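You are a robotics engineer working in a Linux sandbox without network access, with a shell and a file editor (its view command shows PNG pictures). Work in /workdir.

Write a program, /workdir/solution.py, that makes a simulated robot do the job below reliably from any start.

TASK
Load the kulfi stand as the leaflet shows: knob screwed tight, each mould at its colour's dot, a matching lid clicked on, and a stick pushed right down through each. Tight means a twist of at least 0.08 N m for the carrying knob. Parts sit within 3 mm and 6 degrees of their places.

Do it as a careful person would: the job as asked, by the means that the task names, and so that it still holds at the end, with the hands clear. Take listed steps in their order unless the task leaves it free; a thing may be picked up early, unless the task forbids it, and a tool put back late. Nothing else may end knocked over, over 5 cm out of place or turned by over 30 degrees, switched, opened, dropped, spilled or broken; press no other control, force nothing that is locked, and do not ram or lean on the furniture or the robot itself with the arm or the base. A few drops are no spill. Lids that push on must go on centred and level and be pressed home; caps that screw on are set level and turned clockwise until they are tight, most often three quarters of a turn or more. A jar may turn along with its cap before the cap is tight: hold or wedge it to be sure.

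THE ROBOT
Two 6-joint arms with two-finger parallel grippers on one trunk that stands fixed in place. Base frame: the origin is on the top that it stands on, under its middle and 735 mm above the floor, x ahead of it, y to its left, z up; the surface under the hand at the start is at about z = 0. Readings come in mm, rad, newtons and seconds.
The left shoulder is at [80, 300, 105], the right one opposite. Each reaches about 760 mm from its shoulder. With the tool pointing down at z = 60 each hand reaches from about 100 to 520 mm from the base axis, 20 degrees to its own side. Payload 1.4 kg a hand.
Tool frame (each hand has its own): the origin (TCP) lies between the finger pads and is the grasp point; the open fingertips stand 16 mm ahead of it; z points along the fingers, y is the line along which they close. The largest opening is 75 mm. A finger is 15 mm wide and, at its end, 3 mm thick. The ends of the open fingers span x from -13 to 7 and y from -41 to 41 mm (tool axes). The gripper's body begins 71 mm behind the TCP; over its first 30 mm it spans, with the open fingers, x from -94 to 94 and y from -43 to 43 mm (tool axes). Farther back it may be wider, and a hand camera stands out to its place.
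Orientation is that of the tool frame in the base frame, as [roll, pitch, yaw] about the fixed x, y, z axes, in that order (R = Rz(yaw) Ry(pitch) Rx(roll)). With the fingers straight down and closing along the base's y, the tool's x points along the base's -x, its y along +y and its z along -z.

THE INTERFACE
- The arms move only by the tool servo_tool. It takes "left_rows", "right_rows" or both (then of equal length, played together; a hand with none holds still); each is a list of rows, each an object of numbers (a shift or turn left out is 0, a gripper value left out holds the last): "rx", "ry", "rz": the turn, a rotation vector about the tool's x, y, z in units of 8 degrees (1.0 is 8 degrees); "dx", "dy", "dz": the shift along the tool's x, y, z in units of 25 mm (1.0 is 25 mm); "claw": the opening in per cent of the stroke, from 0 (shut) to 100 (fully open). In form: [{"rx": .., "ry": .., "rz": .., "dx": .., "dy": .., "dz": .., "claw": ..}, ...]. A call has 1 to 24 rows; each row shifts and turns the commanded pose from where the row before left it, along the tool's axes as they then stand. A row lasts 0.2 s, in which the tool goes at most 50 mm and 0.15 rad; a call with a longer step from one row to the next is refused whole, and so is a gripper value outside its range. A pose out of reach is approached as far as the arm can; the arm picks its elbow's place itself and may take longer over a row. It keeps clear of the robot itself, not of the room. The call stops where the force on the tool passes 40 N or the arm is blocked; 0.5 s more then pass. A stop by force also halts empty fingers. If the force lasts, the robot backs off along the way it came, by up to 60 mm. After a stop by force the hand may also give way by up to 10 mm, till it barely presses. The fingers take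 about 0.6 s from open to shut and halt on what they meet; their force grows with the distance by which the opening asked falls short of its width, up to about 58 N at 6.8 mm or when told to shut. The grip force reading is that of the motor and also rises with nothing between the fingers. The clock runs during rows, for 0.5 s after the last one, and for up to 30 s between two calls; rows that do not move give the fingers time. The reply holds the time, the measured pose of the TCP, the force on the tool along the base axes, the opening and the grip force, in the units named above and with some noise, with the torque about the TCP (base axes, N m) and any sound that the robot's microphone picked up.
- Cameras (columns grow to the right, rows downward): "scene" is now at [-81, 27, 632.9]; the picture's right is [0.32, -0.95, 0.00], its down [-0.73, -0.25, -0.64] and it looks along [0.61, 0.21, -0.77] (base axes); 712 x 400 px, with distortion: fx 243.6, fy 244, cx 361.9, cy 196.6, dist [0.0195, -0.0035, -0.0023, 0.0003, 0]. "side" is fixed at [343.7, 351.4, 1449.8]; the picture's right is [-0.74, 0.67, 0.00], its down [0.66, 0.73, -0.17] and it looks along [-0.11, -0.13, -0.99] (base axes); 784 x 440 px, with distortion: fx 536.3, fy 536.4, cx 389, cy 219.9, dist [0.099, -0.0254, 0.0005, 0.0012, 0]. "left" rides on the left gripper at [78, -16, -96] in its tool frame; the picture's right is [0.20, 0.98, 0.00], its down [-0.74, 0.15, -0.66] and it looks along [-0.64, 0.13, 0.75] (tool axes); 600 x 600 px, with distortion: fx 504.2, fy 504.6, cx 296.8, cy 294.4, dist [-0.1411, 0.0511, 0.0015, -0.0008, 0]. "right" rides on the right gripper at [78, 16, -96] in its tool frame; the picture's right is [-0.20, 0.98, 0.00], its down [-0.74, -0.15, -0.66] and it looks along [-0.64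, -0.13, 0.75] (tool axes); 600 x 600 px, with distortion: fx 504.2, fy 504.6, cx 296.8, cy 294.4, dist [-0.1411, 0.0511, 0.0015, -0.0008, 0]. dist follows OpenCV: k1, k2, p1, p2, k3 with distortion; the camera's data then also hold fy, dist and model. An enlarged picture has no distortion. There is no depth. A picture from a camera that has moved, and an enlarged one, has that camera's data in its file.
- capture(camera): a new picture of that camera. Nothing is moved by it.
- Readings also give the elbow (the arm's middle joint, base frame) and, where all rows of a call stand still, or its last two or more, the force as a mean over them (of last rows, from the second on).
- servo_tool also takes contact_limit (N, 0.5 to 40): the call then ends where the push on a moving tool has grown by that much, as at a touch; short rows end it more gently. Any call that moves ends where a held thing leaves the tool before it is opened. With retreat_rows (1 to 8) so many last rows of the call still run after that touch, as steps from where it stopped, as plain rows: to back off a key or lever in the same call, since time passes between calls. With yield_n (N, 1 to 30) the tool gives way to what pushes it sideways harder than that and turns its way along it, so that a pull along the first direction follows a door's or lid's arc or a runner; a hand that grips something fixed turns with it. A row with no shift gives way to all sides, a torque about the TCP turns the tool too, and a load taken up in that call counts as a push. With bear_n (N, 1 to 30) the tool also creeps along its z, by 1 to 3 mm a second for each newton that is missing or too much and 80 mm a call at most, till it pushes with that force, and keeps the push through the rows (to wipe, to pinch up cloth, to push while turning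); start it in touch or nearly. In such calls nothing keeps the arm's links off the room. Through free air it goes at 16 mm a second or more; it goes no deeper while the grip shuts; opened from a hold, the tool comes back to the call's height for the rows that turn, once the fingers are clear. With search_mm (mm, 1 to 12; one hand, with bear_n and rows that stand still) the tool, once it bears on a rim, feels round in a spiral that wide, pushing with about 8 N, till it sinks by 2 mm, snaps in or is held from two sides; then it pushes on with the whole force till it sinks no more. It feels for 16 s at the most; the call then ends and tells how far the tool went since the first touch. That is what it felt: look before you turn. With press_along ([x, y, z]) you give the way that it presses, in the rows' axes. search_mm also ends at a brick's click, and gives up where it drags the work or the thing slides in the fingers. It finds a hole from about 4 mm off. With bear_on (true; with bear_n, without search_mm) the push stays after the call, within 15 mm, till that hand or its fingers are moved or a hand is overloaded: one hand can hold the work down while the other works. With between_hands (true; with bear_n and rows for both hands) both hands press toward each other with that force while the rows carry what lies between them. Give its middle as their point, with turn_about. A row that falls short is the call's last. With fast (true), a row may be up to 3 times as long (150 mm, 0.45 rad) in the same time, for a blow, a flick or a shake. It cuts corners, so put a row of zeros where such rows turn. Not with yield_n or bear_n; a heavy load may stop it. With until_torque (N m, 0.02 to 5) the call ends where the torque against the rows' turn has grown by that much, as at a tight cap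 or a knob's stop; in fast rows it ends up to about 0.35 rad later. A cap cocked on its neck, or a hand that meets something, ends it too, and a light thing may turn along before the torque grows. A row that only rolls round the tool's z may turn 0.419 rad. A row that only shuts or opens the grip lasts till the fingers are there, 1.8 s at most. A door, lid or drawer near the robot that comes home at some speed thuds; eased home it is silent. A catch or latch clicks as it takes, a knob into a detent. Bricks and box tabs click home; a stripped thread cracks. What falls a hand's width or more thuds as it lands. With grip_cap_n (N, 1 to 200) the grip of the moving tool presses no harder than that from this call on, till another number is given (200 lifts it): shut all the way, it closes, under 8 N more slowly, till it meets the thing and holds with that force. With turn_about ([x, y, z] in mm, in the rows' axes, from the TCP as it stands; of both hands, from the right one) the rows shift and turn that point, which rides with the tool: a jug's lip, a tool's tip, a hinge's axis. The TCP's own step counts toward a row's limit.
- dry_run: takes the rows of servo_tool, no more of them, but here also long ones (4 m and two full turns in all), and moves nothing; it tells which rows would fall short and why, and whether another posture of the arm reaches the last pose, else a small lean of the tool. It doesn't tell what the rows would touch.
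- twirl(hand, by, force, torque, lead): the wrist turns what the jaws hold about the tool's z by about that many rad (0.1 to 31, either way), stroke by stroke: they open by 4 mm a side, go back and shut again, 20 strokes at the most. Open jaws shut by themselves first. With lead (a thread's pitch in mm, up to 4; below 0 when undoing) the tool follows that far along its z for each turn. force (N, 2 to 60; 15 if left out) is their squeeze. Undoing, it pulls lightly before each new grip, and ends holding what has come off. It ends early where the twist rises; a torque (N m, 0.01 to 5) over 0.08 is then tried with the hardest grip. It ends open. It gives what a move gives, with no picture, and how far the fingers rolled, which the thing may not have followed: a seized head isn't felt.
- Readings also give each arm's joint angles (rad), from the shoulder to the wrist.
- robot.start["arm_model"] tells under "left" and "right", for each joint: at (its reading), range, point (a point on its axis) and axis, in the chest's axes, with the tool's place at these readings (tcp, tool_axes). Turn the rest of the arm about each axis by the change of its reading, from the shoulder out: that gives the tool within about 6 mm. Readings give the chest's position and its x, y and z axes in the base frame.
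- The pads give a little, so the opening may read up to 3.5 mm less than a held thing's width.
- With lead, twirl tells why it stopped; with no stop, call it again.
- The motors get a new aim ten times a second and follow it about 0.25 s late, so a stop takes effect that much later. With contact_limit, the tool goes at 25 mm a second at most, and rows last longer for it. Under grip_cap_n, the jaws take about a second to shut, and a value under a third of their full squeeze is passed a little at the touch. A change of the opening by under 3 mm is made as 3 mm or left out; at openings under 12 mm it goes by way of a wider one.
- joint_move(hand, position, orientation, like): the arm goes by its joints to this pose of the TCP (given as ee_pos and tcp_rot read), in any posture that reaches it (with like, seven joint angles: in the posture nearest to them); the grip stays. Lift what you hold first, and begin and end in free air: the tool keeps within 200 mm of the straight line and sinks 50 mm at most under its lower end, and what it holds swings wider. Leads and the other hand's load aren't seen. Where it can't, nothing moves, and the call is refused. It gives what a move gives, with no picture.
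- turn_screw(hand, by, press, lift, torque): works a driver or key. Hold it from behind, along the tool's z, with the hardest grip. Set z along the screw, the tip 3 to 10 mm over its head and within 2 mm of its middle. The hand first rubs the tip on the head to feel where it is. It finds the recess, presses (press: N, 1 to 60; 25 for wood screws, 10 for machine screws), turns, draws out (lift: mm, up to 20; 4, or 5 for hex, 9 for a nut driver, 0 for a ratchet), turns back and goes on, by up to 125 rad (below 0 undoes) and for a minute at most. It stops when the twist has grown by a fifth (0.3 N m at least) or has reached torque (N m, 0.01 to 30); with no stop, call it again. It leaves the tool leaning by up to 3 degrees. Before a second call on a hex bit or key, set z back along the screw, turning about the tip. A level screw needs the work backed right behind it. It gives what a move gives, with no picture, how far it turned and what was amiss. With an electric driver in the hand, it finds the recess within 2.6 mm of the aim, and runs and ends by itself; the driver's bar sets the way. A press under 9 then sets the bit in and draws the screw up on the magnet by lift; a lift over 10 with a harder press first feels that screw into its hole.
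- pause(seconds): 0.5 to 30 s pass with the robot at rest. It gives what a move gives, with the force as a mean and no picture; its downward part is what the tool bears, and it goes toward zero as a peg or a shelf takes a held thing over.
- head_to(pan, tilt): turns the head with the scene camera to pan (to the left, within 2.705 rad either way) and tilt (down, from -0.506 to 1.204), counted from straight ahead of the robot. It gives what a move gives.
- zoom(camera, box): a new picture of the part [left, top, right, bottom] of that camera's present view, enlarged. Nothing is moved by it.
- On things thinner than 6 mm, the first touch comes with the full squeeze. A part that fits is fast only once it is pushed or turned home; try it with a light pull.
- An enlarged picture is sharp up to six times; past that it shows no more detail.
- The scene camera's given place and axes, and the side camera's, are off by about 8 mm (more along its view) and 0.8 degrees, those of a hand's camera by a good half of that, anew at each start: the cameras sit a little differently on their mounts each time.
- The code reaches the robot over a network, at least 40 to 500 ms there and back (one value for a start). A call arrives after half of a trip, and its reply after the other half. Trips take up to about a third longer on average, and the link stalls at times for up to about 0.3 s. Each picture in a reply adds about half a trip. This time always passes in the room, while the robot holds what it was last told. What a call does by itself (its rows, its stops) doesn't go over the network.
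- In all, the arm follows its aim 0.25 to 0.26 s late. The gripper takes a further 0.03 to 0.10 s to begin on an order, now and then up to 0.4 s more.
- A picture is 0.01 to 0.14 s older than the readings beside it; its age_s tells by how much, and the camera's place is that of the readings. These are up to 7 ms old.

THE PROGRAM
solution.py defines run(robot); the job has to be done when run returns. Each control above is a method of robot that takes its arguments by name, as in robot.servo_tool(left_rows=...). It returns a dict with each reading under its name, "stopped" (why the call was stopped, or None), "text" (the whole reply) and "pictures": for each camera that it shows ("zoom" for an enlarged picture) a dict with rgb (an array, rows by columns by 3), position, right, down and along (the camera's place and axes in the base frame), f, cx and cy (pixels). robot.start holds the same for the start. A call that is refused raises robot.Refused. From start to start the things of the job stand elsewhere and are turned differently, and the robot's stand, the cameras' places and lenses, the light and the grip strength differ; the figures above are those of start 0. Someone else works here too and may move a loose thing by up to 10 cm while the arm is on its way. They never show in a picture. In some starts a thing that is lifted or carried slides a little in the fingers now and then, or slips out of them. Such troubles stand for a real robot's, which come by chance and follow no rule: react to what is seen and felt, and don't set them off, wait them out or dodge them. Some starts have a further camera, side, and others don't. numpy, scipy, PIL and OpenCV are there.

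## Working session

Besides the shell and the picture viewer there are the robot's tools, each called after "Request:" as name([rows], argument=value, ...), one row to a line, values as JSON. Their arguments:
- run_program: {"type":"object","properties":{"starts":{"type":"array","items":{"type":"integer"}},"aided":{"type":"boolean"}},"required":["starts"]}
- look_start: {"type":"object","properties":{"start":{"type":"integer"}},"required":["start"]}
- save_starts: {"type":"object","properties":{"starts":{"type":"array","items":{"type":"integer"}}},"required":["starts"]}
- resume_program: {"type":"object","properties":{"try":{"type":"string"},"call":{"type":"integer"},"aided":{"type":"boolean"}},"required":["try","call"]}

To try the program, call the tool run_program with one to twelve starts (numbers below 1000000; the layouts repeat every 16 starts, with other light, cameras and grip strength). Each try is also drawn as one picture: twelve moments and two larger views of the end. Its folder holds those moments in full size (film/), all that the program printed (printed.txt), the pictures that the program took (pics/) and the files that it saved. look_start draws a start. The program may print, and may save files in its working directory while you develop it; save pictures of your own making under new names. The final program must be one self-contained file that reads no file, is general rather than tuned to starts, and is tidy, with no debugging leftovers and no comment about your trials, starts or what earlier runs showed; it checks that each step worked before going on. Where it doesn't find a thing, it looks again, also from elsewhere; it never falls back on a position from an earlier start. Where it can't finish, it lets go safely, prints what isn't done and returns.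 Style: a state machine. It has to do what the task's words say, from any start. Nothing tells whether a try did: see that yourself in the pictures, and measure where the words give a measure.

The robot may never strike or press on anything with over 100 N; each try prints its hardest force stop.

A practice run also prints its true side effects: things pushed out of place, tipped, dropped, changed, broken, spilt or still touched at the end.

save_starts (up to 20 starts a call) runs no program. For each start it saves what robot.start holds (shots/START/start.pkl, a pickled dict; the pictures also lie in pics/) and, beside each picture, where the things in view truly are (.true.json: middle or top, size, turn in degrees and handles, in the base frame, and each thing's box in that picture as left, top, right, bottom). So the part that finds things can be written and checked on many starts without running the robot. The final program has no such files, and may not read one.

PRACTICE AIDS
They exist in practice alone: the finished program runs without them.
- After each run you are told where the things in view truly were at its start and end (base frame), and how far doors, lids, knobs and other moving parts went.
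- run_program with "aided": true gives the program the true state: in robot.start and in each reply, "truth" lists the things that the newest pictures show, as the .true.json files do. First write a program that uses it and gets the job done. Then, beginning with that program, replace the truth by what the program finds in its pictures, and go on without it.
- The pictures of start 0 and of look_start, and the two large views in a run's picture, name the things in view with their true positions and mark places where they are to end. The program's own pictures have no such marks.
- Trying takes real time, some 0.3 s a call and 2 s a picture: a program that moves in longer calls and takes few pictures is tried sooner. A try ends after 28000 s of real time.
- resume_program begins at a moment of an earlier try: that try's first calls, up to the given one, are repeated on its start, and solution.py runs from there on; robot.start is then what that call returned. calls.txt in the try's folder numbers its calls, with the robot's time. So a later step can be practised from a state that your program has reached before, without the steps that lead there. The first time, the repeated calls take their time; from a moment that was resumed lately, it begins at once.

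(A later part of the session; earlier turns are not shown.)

View /tmp/a.png

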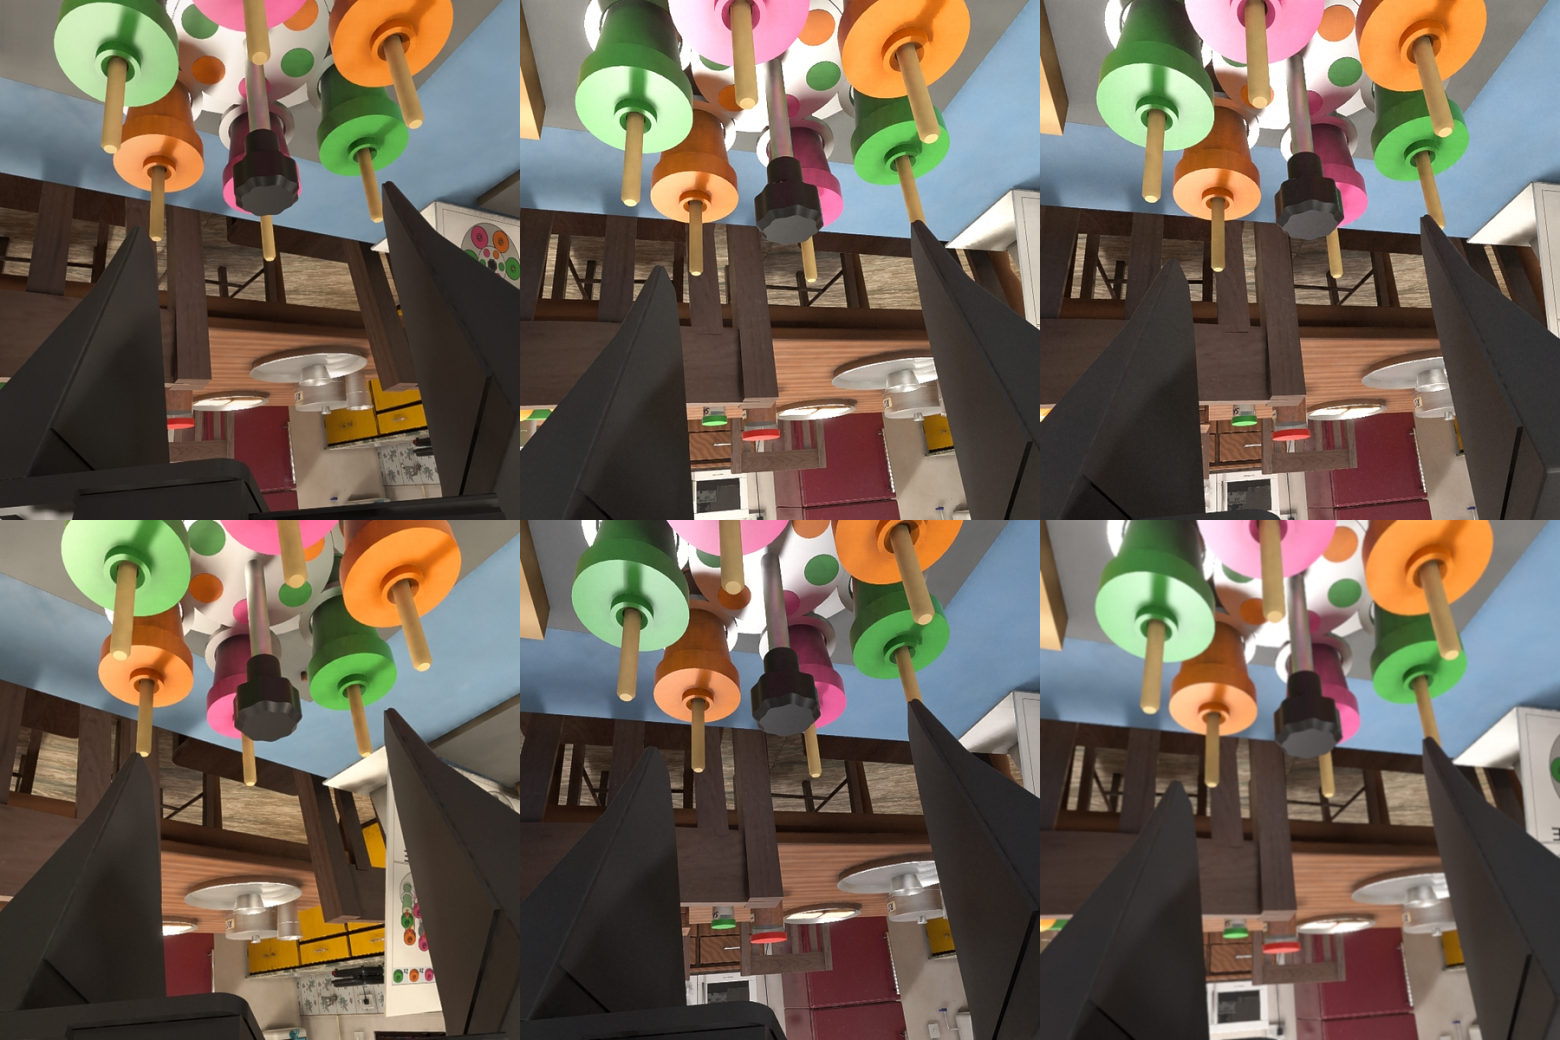

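```bash
cd /workdir && ls && wc -l src/*.py && cat build.py && cat dev/sum.sh
```

```text
build.py
cache
dev
pics
replay.py
runs
shots
solution.py
src
start0
    88 src/a_head.py
    69 src/b_kin.py
   437 src/c_vis.py
   143 src/d_room.py
   350 src/e_arm.py
    91 src/f_cal.py
   386 src/g_look.py
   327 src/h_hand.py
   400 src/z_job.py
  2291 total
import glob,sys,re,os
def text(final=False,resume=()):
    s=''.join(open(f).read() for f in sorted(glob.glob('/workdir/src/*.py')))
    if final: return ''.join(l for l in s.splitlines(True) if not l.rstrip().endswith('#dev'))
    return s+open('/workdir/dev/devpart.py').read()+(open(os.environ['EXP']).read() if os.environ.get('EXP') else '')+f'RESUME = {resume!r}\n'+''.join(f'{k} = {os.environ.get(k,"")!r}\n' for k in ('STOP','DROP','BEGIN'))
def resume(a):
    return (sorted(glob.glob(f'/workdir/runs/{a[0]}*'))[0],int(a[1]),int(a[2]) if len(a)>2 else 0) if a else ()
if __name__=='__main__':
    a=sys.argv[1:]
    s=text(True) if a==['final'] else text(False,resume(a))
    compile(s,'solution.py','exec'); open('/workdir/solution.py','w').write(s); print(len(s.splitlines()),'lines')
#!/bin/bash
# sum.sh RUN [pattern]: key lines of a run's log
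for d in /workdir/runs/$1*; do echo "== $d"; grep -E "${2:-TROUBLE|seated|knob \(|push|Trace|Error|END|STATE (search|finish)|click|thud|crack}" $d/log.txt | grep -v truth | cut -c1-${3:-200}; done
```

```bash
cd /workdir && sed -n 1,140p runs/026_start38/log.txt | cut -c1-220
```

```text
0|0 STATE survey rss 106 peak 106 cpu 0
1|1    servo l 3  [238.3, 460.3, 152.3] F [-2.7, -2.0, -5.3] T [0.12, -0.15, -0.03] o 75.2 0.1  
2|3    servo l 4  [237.6, 462.0, 184.9] F [-2.1, -2.3, -4.2] T [0.07, -0.02, 0.04] o 75.2 0.0  
3|4    servo r 3  [409.0, -295.8, 155.5] F [-6.9, -1.1, -5.2] T [-0.01, -0.4, 0.03] o 75.2 0.0  
4|5    servo r 4  [390.5, -297.0, 184.8] F [5.7, 0.7, 4.8] T [-0.07, 0.13, 0.03] o 75.2 0.1  
5|7    servo l 7  [233.0, 420.7, 206.4] F [1.4, 0.8, 2.3] T [0.02, 0.06, -0.02] o 75.2 0.1  
6|10    servo r 8  [230.6, -421.0, 205.9] F [4.1, -3.3, 5.5] T [0.13, 0.06, 0.03] o 75.2 0.0  
7|11    head_ r 0 {'pan': 0.0, 'tilt': 1.0} [230.6, -421.0, 205.8] F [0.7, -0.6, 1.3] T [0.03, 0.04, 0.01] o 75.2 0.0  
9|11 see stand sup 0.58 [ 236.53 -135.57   58.43] lean 0.55
10|11 see stand sup 0.8 [ 237.2  -136.25   56.55] lean 0.18
10|11 calib n 1 rms 0.09 stand [ 238.83 -136.65   63.  ] [-0. -0. -0.  0. -0.  0.  0.  0.  0.  0.  0.  0.  0.  0.  0.] [0. 0. 0. 0. 0. 0. 0. 0. 0. 0. 0. 0. 0. 0. 0.]  levels [] rss 131 peak 132 cpu 1
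14|11 see green lid True sup 0.75 [312.2  154.79  -0.74] lean 0.17 d [ 0.04  0.02 -0.04]
14|11 see green lid True sup 0.78 [312.2  154.78  -0.76] lean 0.17 d [ 0.05  0.02 -0.06]
14|11 see green lid True sup 0.76 [312.2  154.78  -0.77] lean 0.17 d [ 0.05  0.01 -0.07]
14|11 see discover green lid 1 sup 0.77 [312.15 154.76  -0.7 ] lean 0.14
14|11 see orange lid False sup 0.42 [178.39 206.25   1.03] lean 0.15 d [-0.82 -0.2   0.8 ]
14|11 see orange lid False sup 0.43 [178.32 202.56   0.5 ] lean 0.09 d [-0.89 -3.87  0.28]
14|11 see discover orange lid 0 sup 0.55 [179.21 206.44   0.23] lean 0.1
14|11 see orange lid True sup 0.88 [325.2  343.59   3.6 ] lean 1.29 d [-0.13 -0.01  0.21]
14|11 see orange lid True sup 0.9 [325.21 343.51   3.58] lean 1.32 d [-0.12 -0.09  0.19]
14|11 see discover orange lid 1 sup 0.9 [325.31 343.57   3.39] lean 1.14
14|11 see pink lid True sup 0.83 [240.51 337.95  12.22] lean 0.57 d [ 0.01  0.01 -0.01]
14|11 see pink lid True sup 0.83 [240.48 337.92  12.24] lean 0.62 d [-0.02 -0.02  0.01]
14|11 see discover pink lid 1 sup 0.83 [240.49 337.93  12.23] lean 0.5
14|11 see green lid True sup 0.85 [275.57 244.51  11.46] lean 0.33 d [ 0.05  0.02 -0.01]
14|11 see green lid True sup 0.85 [275.54 244.51  11.44] lean 0.34 d [ 0.02  0.01 -0.03]
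14|11 see discover green lid 1 sup 0.85 [275.51 244.49  11.47] lean 0.28
14|11 see pink lid True sup 0.64 [161.78 337.62  11.77] lean 0.64 d [-0.03  0.05  0.  ]
14|11 see pink lid True sup 0.61 [161.82 337.59  11.76] lean 0.7 d [ 0.01  0.01 -0.01]
14|11 see discover pink lid 1 sup 0.61 [161.81 337.56  11.77] lean 0.6
14|11 see green mould True sup 0.81 [315.55 427.83  10.73] lean 0.9 d [ 0.05  0.05 -0.21]
14|11 see discover green mould 1 sup 0.8 [315.57 427.88  10.93] lean 0.76
14|11 see pink mould True sup 0.73 [240.11 426.99  12.53] lean 0.28 d [0.05 0.02 0.11]
14|11 see discover pink mould 1 sup 0.73 [240.01 426.94  12.42] lean 0.29
14|11 see pink mould True sup 0.82 [312.97 506.91  11.61] lean 1.29 d [-0.01 -0.02 -0.06]
14|11 see discover pink mould 1 sup 0.82 [313.08 507.04  11.67] lean 1.1
14|11 see knob True sup 0.82 [335.54 -16.46   1.72] lean 0.42 d [-0.03 -0.1   0.09]
14|11 see knob True sup 0.84 [335.49 -16.42   1.76] lean 0.43 d [-0.08 -0.    0.12]
14|11 see knob True sup 0.84 [335.51 -16.39   1.76] lean 0.44 d [-0.07 -0.    0.12]
14|11 see discover knob 1 sup 0.83 [335.56 -16.39   1.63] lean 0.38
14|11 STATE calibrate rss 165 peak 182 cpu 7
15|21    servo r 13  [213.9, -157.7, 177.6] F [2.6, 1.9, 4.0] T [-0.01, 0.14, 0.0] o 75.2 0.0  
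16|21 see stand sup 0.81 [ 233.71 -117.62   71.4 ] lean 5.77
17|24    servo r 9  [216.2, -129.4, 171.5] F [-0.4, -1.4, -1.0] T [0.05, 0.03, 0.06] o 75.2 0.0  
18|24 see stand sup 0.83 [ 234.19 -115.29   67.32] lean 5.65
19|26    servo r 6  [162.0, -149.5, 175.8] F [0.3, 2.4, 2.2] T [-0.01, 0.06, -0.09] o 75.2 0.0  
20|26 see stand sup 0.82 [ 225.35 -108.96   76.16] lean 6.66
21|29    servo r 11  [212.0, -207.5, 174.8] F [2.4, 3.0, 4.4] T [-0.13, 0.07, -0.1] o 75.2 0.1  
22|29 see stand sup 0.8 [ 239.07 -131.08   74.37] lean 4.58
23|32    servo r 7  [242.5, -159.2, 174.1] F [-1.8, -2.4, -3.6] T [0.06, -0.02, -0.06] o 75.2 0.1  
24|32 see stand sup 0.83 [ 234.33 -122.55   67.57] lean 4.85
25|34    servo r 8  [228.3, -147.9, 176.0] F [-1.1, -2.2, -0.4] T [-0.05, 0.07, 0.05] o 75.2 0.0  
26|34 see stand sup 0.84 [ 232.78 -118.59   66.09] lean 5.64
27|38    servo r 16  [234.7, -419.1, 204.7] F [1.5, 1.2, -1.4] T [-0.08, -0.05, -0.09] o 75.2 0.1  
28|41    servo l 10  [366.7, 207.8, 230.9] F [-7.1, 0.9, -7.9] T [0.0, -0.09, 0.08] o 75.2 0.0  
29|43    servo l 7  [333.9, 51.4, 219.4] F [-2.1, 4.4, -2.8] T [0.06, 0.05, -0.06] o 75.2 0.1  
30|45    servo l 8  [216.8, -92.4, 174.9] F [-2.4, 6.5, -3.6] T [-0.09, 0.07, 0.02] o 75.2 0.0  
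31|45 see stand sup 0.86 [ 236.98 -139.05   68.02] lean 1.91
32|47    servo l 6  [244.8, -77.4, 172.8] F [-1.9, 2.7, -3.8] T [-0.04, -0.07, 0.09] o 75.2 0.0  
33|47 see stand sup 0.79 [ 238.57 -140.4    68.73] lean 2.11
34|50    servo l 10  [200.2, -109.9, 178.6] F [3.1, -10.3, 7.1] T [0.11, 0.04, -0.05] o 75.2 0.1  
35|50 see stand sup 0.83 [ 235.97 -137.07   69.05] lean 2.11
35|50 calib n 10 rms 0.92 stand [ 230.74 -140.59   63.  ] [-0.3  0.5  0.2 -0.4  0.9 -2.3  0.2  0.   0.4 -1.1 -4.   0.8 -6.9 -0.5  0.1] [-0.1 -0.1  0.8  4.5 -0.1  2.1  0.5 -0.2 -0.3 -3.3 -0.8 -0.8 17.4  0.6 -1.3]  levels 
35|50 STATE inventory rss 166 peak 186 cpu 10
35|50 see green lid True sup 0.75 [313.17 155.16  -2.19] lean 0.44 d [ 0.08  0.03 -0.1 ]
35|50 see knob True sup 0.86 [331.04 -16.22   8.55] lean 0.76 d [-1.73  0.08  2.51]
35|50 see green lid True sup 0.78 [313.52 155.26  -2.71] lean 0.49 d [ 0.41  0.13 -0.62]
35|50 see orange lid True sup 0.87 [322.46 341.27   7.73] lean 1.16 d [-1.   -0.81  1.53]
35|50 see pink lid True sup 0.83 [240.8  338.25  11.74] lean 0.77 d [ 0.17  0.18 -0.3 ]
35|50 see green lid True sup 0.85 [276.01 244.83  10.75] lean 0.51 d [ 0.17  0.11 -0.25]
35|50 see pink lid True sup 0.64 [161.88 337.75  11.56] lean 0.74 d [ 0.06  0.08 -0.14]
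35|50 see knob True sup 0.85 [330.97 -16.12   8.71] lean 0.78 d [-1.82  0.1   2.67]
35|50 see green lid True sup 0.77 [313.52 155.26  -2.74] lean 0.49 d [ 0.42  0.13 -0.65]
35|50 see orange lid True sup 0.9 [322.58 341.3    7.53] lean 1.24 d [-0.87 -0.8   1.32]
35|50 see pink lid True sup 0.82 [240.61 338.06  12.06] lean 0.83 d [-0.01 -0.02  0.01]
35|50 see green lid True sup 0.85 [276.07 244.88  10.59] lean 0.52 d [ 0.22  0.16 -0.41]
35|50 see pink lid True sup 0.61 [161.99 337.83  11.38] lean 0.84 d [ 0.16  0.14 -0.32]
35|50 see green mould True sup 0.85 [318.98 431.17   5.98] lean 1.28 d [ 2.07  2.13 -2.72]
35|50 see pink mould True sup 0.68 [240.   426.76  13.58] lean 0.52 d [-0.12 -0.2   0.19]
35|50 see pink mould True sup 0.81 [312.88 506.86  11.4 ] lean 1.56 d [ 0.03  0.05 -0.1 ]
36|53    servo r 1  [248.5, -430.1, 211.0] F [1.2, -0.3, 1.0] T [0.06, 0.1, 0.08] o 75.2 0.1  
37|56    servo l 11  [182.8, 188.1, 178.6] F [1.4, -2.2, 4.2] T [0.09, -0.01, 0.05] o 75.2 0.0  
38|56 see fingers [-0.91  2.66 -1.16] sup 0.92 [181.41 190.82 177.87] lean 165.07 d [2.14 1.65 1.39]
39|56 see green lid True sup 0.86 [307.04 155.53  -2.51] lean 0.35 d [-5.99  0.35 -0.42]
39|56 see green lid True sup 0.93 [270.18 245.46  11.37] lean 0.61 d [-5.6   0.69  0.37]
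39|56 calib n 26 rms 0.67 stand [ 230.28 -140.04   63.  ] [-0.2  0.5 -0.3  0.3  0.6 -2.7  0.1  0.1  0.4  0.5 -6.5  2.6 -4.8 -1.  -0.1] [-0.2 -0.1  0.8  4.4 -0.1  2.   0.5 -0.2 -0.3 -3.4 -0.7 -0.9 16.5  1.  -1.3]  levels 
40|59    servo l 9  [273.5, 214.9, 174.1] F [-3.8, -0.4, -2.3] T [-0.01, 0.07, -0.02] o 75.2 0.0  
41|59 see fingers [-0.13 -0.16  0.48] sup 0.95 [269.37 216.68 173.07] lean 165.66 d [ 0.26 -0.12 -0.44]
42|59 see orange lid True sup 0.95 [313.68 339.34  11.58] lean 0.99 d [-1.59  0.28  2.44]
42|59 calib n 27 rms 0.66 stand [ 230.22 -139.93   63.  ] [-0.3  0.4 -0.3  0.3  0.6 -2.5  0.1  0.2  0.4  0.6 -6.7  2.5 -3.8 -0.9 -0.3] [-0.1 -0.1  0.8  4.4 -0.1  2.   0.5 -0.2 -0.3 -3.4 -0.7 -0.9 16.6  1.  -1.3]  levels 
43|63    servo l 12  [209.4, 287.5, 142.6] F [1.2, 0.5, 2.4] T [0.02, -0.01, 0.0] o 75.2 0.1  
44|63 see fingers [ 0.4  -0.15  0.77] sup 0.91 [206.95 288.77 141.7 ] lean 164.82 d [-0.21  0.08 -0.85]
45|63 see green lid True sup 0.88 [304.58 151.52  -5.59] lean 0.61 d [-1.22 -2.49 -3.33]
45|63 see green lid True sup 0.92 [267.68 242.99   9.63] lean 0.56 d [-1.33 -0.92 -1.93]
45|63 calib n 29 rms 0.68 stand [ 230.03 -140.95   63.  ] [-0.2  0.6 -0.5  0.2  0.3 -2.3  0.1  0.3  0.7  0.6 -7.   2.4 -3.7 -0.3 -0.1] [-0.1 -0.2  0.8  4.5 -0.1  2.1  0.5 -0.2 -0.3 -3.3 -0.8 -0.8 16.7  0.4 -1.3]  levels 
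46|66    servo l 9  [262.7, 365.8, 172.9] F [2.1, -0.3, 1.9] T [0.12, 0.13, -0.05] o 75.2 0.0  
47|66 see fingers [ 0.53  0.24 -0.04] sup 0.91 [260.36 368.05 172.7 ] lean 165.33 d [-0.47  0.33 -0.09]
48|66 see orange lid True sup 0.9 [314.87 338.87   9.48] lean 0.37 d [ 0.28  1.19 -1.83]
48|66 see green mould True sup 0.72 [311.58 428.23   9.82] lean 0.49 d [-0.72 -1.33  0.81]
48|66 calib n 31 rms 0.68 stand [ 229.53 -140.91   63.  ] [-0.2  0.6 -0.4  0.1  0.2 -2.2  0.1  0.3  0.7  0.6 -7.1  2.5 -3.8 -0.3  0. ] [-0.1 -0.2  0.8  4.5 -0.1  2.2  0.5 -0.2 -0.3 -3.3 -0.9 -0.8 16.3  0.4 -1.3]  levels 
49|70    servo l 11  [277.2, 426.2, 176.9] F [-1.7, -1.4, -1.6] T [-0.07, 0.03, -0.02] o 75.2 0.0  
50|70 see fingers [-0.48 -0.59  0.27] sup 0.94 [274.13 427.39 176.16] lean 165.07 d [ 0.79  0.09 -0.14]
51|70 see green mould True sup 0.74 [311.08 430.47   8.07] lean 0.6 d [-0.27  2.19 -1.61]
51|70 see pink mould True sup 0.79 [309.17 509.45   9.74] lean 1.11 d [ 2.13  4.5  -4.28]
51|70 calib n 33 rms 0.69 stand [ 229.05 -140.59   63.  ] [-0.3  0.4 -0.2  0.1  0.3 -2.1  0.2  0.4  0.7  0.5 -7.2  2.2 -3.8 -0.4 -0.3] [-0.  -0.2  0.8  4.5 -0.1  2.2  0.5 -0.2 -0.3 -3.3 -0.9 -0.8 16.   0.5 -1.3]  levels 
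52|74    servo l 8  [165.4, 422.7, 176.9] F [1.0, -0.2, 2.5] T [-0.02, -0.15, -0.08] o 75.2 0.0  
53|74 see fingers [ 0.26 -1.02 -0.15] sup 0.91 [161.6  422.46 176.56] lean 164.36 d [ 1.06 -0.11  0.09]
54|74 calib n 33 rms 0.68 stand [ 229.05 -140.6    63.  ] [-0.3  0.4 -0.2  0.1  0.3 -2.1  0.2  0.4  0.7  0.5 -7.3  2.2 -3.8 -0.4 -0.3] [-0.  -0.2  0.8  4.5 -0.1  2.2  0.5 -0.2 -0.3 -3.3 -0.9 -0.8 16.   0.5 -1.3]  levels 
55|76    servo l 6  [270.3, 317.5, 173.8] F [-2.0, 0.5, -2.5] T [-0.03, -0.01, -0.05] o 75.2 0.0  
56|76 see fingers [-0.1  -1.15 -0.04] sup 0.86 [266.92 317.15 173.13] lean 165.85 d [ 1.11 -0.3   0.06]
57|76 see orange lid True sup 0.91 [313.39 337.15   9.5 ] lean 0.99 d [-0.24 -1.16  0.09]
57|76 see pink lid True sup 0.9 [234.42 336.59  11.54] lean 1.04 d [ 1.9   0.78 -1.76]
57|76 see green mould True sup 0.79 [310.1  427.25   9.05] lean 0.78 d [-0.36 -0.88  0.05]
57|76 see pink mould True sup 0.84 [308.72 504.79  10.84] lean 1.11 d [-0.43 -3.9   1.21]
57|76 calib n 37 rms 0.68 stand [ 229.04 -140.55   63.  ] [-0.3  0.4 -0.3  0.2  0.3 -2.   0.1  0.4  0.6  0.6 -7.3  2.5 -3.8 -0.3 -0.2] [ 0.1 -0.2  0.8  4.5 -0.1  2.2  0.5 -0.2 -0.3 -3.3 -0.9 -0.8 16.3  0.4 -1.3]  levels 
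58|82    servo l 24  [157.7, 219.3, 144.1] F [-0.6, -3.6, 2.6] T [0.07, -0.16, 0.1] o 75.2 0.1  
59|84    servo l 3  [149.8, 210.4, 139.9] F [4.3, -0.1, 4.9] T [-0.05, -0.06, -0.04] o 75.2 0.2  
60|84 see fingers [ 1.79 -0.42  0.23] sup 0.92 [148.06 211.3  139.43] lean 165.56 d [ 0.03  1.72 -0.67]
61|84 calib n 37 rms 0.68 stand [ 229.04 -140.55   63.  ] [-0.3  0.4 -0.3  0.2  0.3 -2.   0.1  0.4  0.6  0.6 -7.3  2.5 -3.8 -0.3 -0.2] [ 0.1 -0.2  0.8  4.5 -0.1  2.2  0.5 -0.2 -0.3 -3.3 -0.9 -0.8 16.3  0.4 -1.3]  levels 
62|89    servo l 22  [231.2, 413.1, 203.5] F [-0.3, -0.3, -1.0] T [-0.03, 0.03, -0.03] o 75.2 0.0  
63|92    servo r 14  [325.2, -60.8, 180.6] F [-5.6, -8.6, -6.4] T [0.11, 0.01, 0.15] o 75.2 0.1  
64|92 see fingers [ 0.95  1.18 -0.73] sup 0.96 [324.09 -75.7  174.63] lean 164.48 d [-1.26  1.03  0.44]
65|92 calib n 37 rms 0.69 stand [ 229.25 -140.49   63.  ] [-0.3  0.4 -0.3  0.2  0.3 -2.   0.1  0.4  0.6  0.6 -7.3  2.5 -3.5 -0.3 -0.2] [ 0.1 -0.1  0.8  4.4 -0.1  1.9  0.5  0.  -0.4 -3.6 -2.1 -0.7 15.6  0.3 -1.3]  levels 
66|96    servo r 9  [341.9, -94.0, 181.3] F [-0.6, 0.5, -0.5] T [-0.04, -0.04, -0.12] o 75.2 0.1  
67|96 see fingers [ 0.3  -0.24 -0.68] sup 0.95 [ 341.26 -107.46  175.32] lean 165.3 d [-0.04 -0.51  0.58]
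68|96 see knob True sup 0.73 [320.37 -18.26  10.1 ] lean 0.08 d [-1.25  0.21  1.36]
68|96 calib n 38 rms 0.69 stand [ 229.67 -140.4    63.  ] [-0.3  0.5 -0.3  0.2  0.3 -2.   0.1  0.4  0.6  0.6 -7.3  2.5 -3.5 -0.3 -0.2] [ 0.1 -0.   0.7  4.5 -0.2  2.   0.6  0.  -0.4 -3.8 -2.3 -0.4 15.5  0.3 -1.3]  levels 
69|101    servo r 18  [248.3, -291.8, 181.4] F [0.7, 1.3, -1.1] T [0.03, -0.09, 0.05] o 75.2 0.1  
70|101 see fingers [ 0.7  -0.07 -0.51] sup 0.99 [ 240.99 -292.76  175.58] lean 165.26 d [-0.53  0.61  0.31]
71|101 calib n 38 rms 0.69 stand [ 229.71 -140.37   63.  ] [-0.3  0.5 -0.3  0.2  0.3 -2.   0.1  0.4  0.6  0.6 -7.3  2.5 -3.4 -0.3 -0.2] [ 0.1 -0.   0.7  4.5 -0.2  2.   0.6  0.1 -0.4 -3.9 -2.4 -0.3 15.4  0.3 -1.2]  levels
72|104    servo r 9  [279.6, -343.0, 180.6] F [-0.8, 0.8, -0.8] T [-0.02, 0.07, -0.1] o 75.2 0.1  
73|104 see fingers [ 0.36 -0.2  -0.09] sup 0.99 [ 273.94 -340.52  174.11] lean 165.45 d [-0.37 -0.2  -0.  ]
74|104 calib n 38 rms 0.69 stand [ 229.73 -140.35   63.  ] [-0.3  0.5 -0.3  0.2  0.3 -2.   0.1  0.4  0.6  0.6 -7.3  2.5 -3.4 -0.3 -0.2] [ 0.1 -0.   0.7  4.5 -0.2  2.   0.6  0.1 -0.4 -4.  -2.4 -0.2 15.4  0.3 -1.2]  levels
75|108    servo r 7  [236.2, -383.6, 182.1] F [4.3, -0.7, 5.2] T [-0.03, 0.06, -0.1] o 75.2 0.1  
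76|108 see fingers [ 0.14 -0.36 -0.13] sup 0.93 [ 233.4  -376.06  176.32] lean 164.72 d [ 0.07 -0.39  0.09]
77|108 calib n 38 rms 0.68 stand [ 229.74 -140.34   63.  ] [-0.3  0.5 -0.3  0.2  0.3 -2.   0.1  0.4  0.6  0.6 -7.3  2.5 -3.4 -0.3 -0.2] [ 0.1 -0.   0.7  4.5 -0.2  2.   0.6  0.1 -0.4 -4.  -2.4 -0.2 15.4  0.3 -1.2]  levels
77|108 calib n 38 rms 0.73 stand [ 230.2  -140.61   63.  ] [-0.3  0.8 -0.9  0.6  0.3 -2.  -0.   0.3  0.6  0.9 -7.2  2.6 -2.7 -0.2 -0.1] [ 0.2 -0.3  0.8  4.5 -0.2  1.8  0.6  0.  -0.4 -4.  -2.4 -0.2 16.9  0.2 -1.1]  levels
77|108 see green mould True sup 0.68 [233.87 509.96  11.83] lean 1.43 d [1.36 0.39 0.35]
77|108 see green mould True sup 0.69 [232.26 509.44  11.56] lean 1.63 d [-0.09 -0.09  0.07]
77|108 see green mould True sup 0.87 [234.08 510.45  12.65] lean 1.49 d [1.63 0.82 1.17]
```

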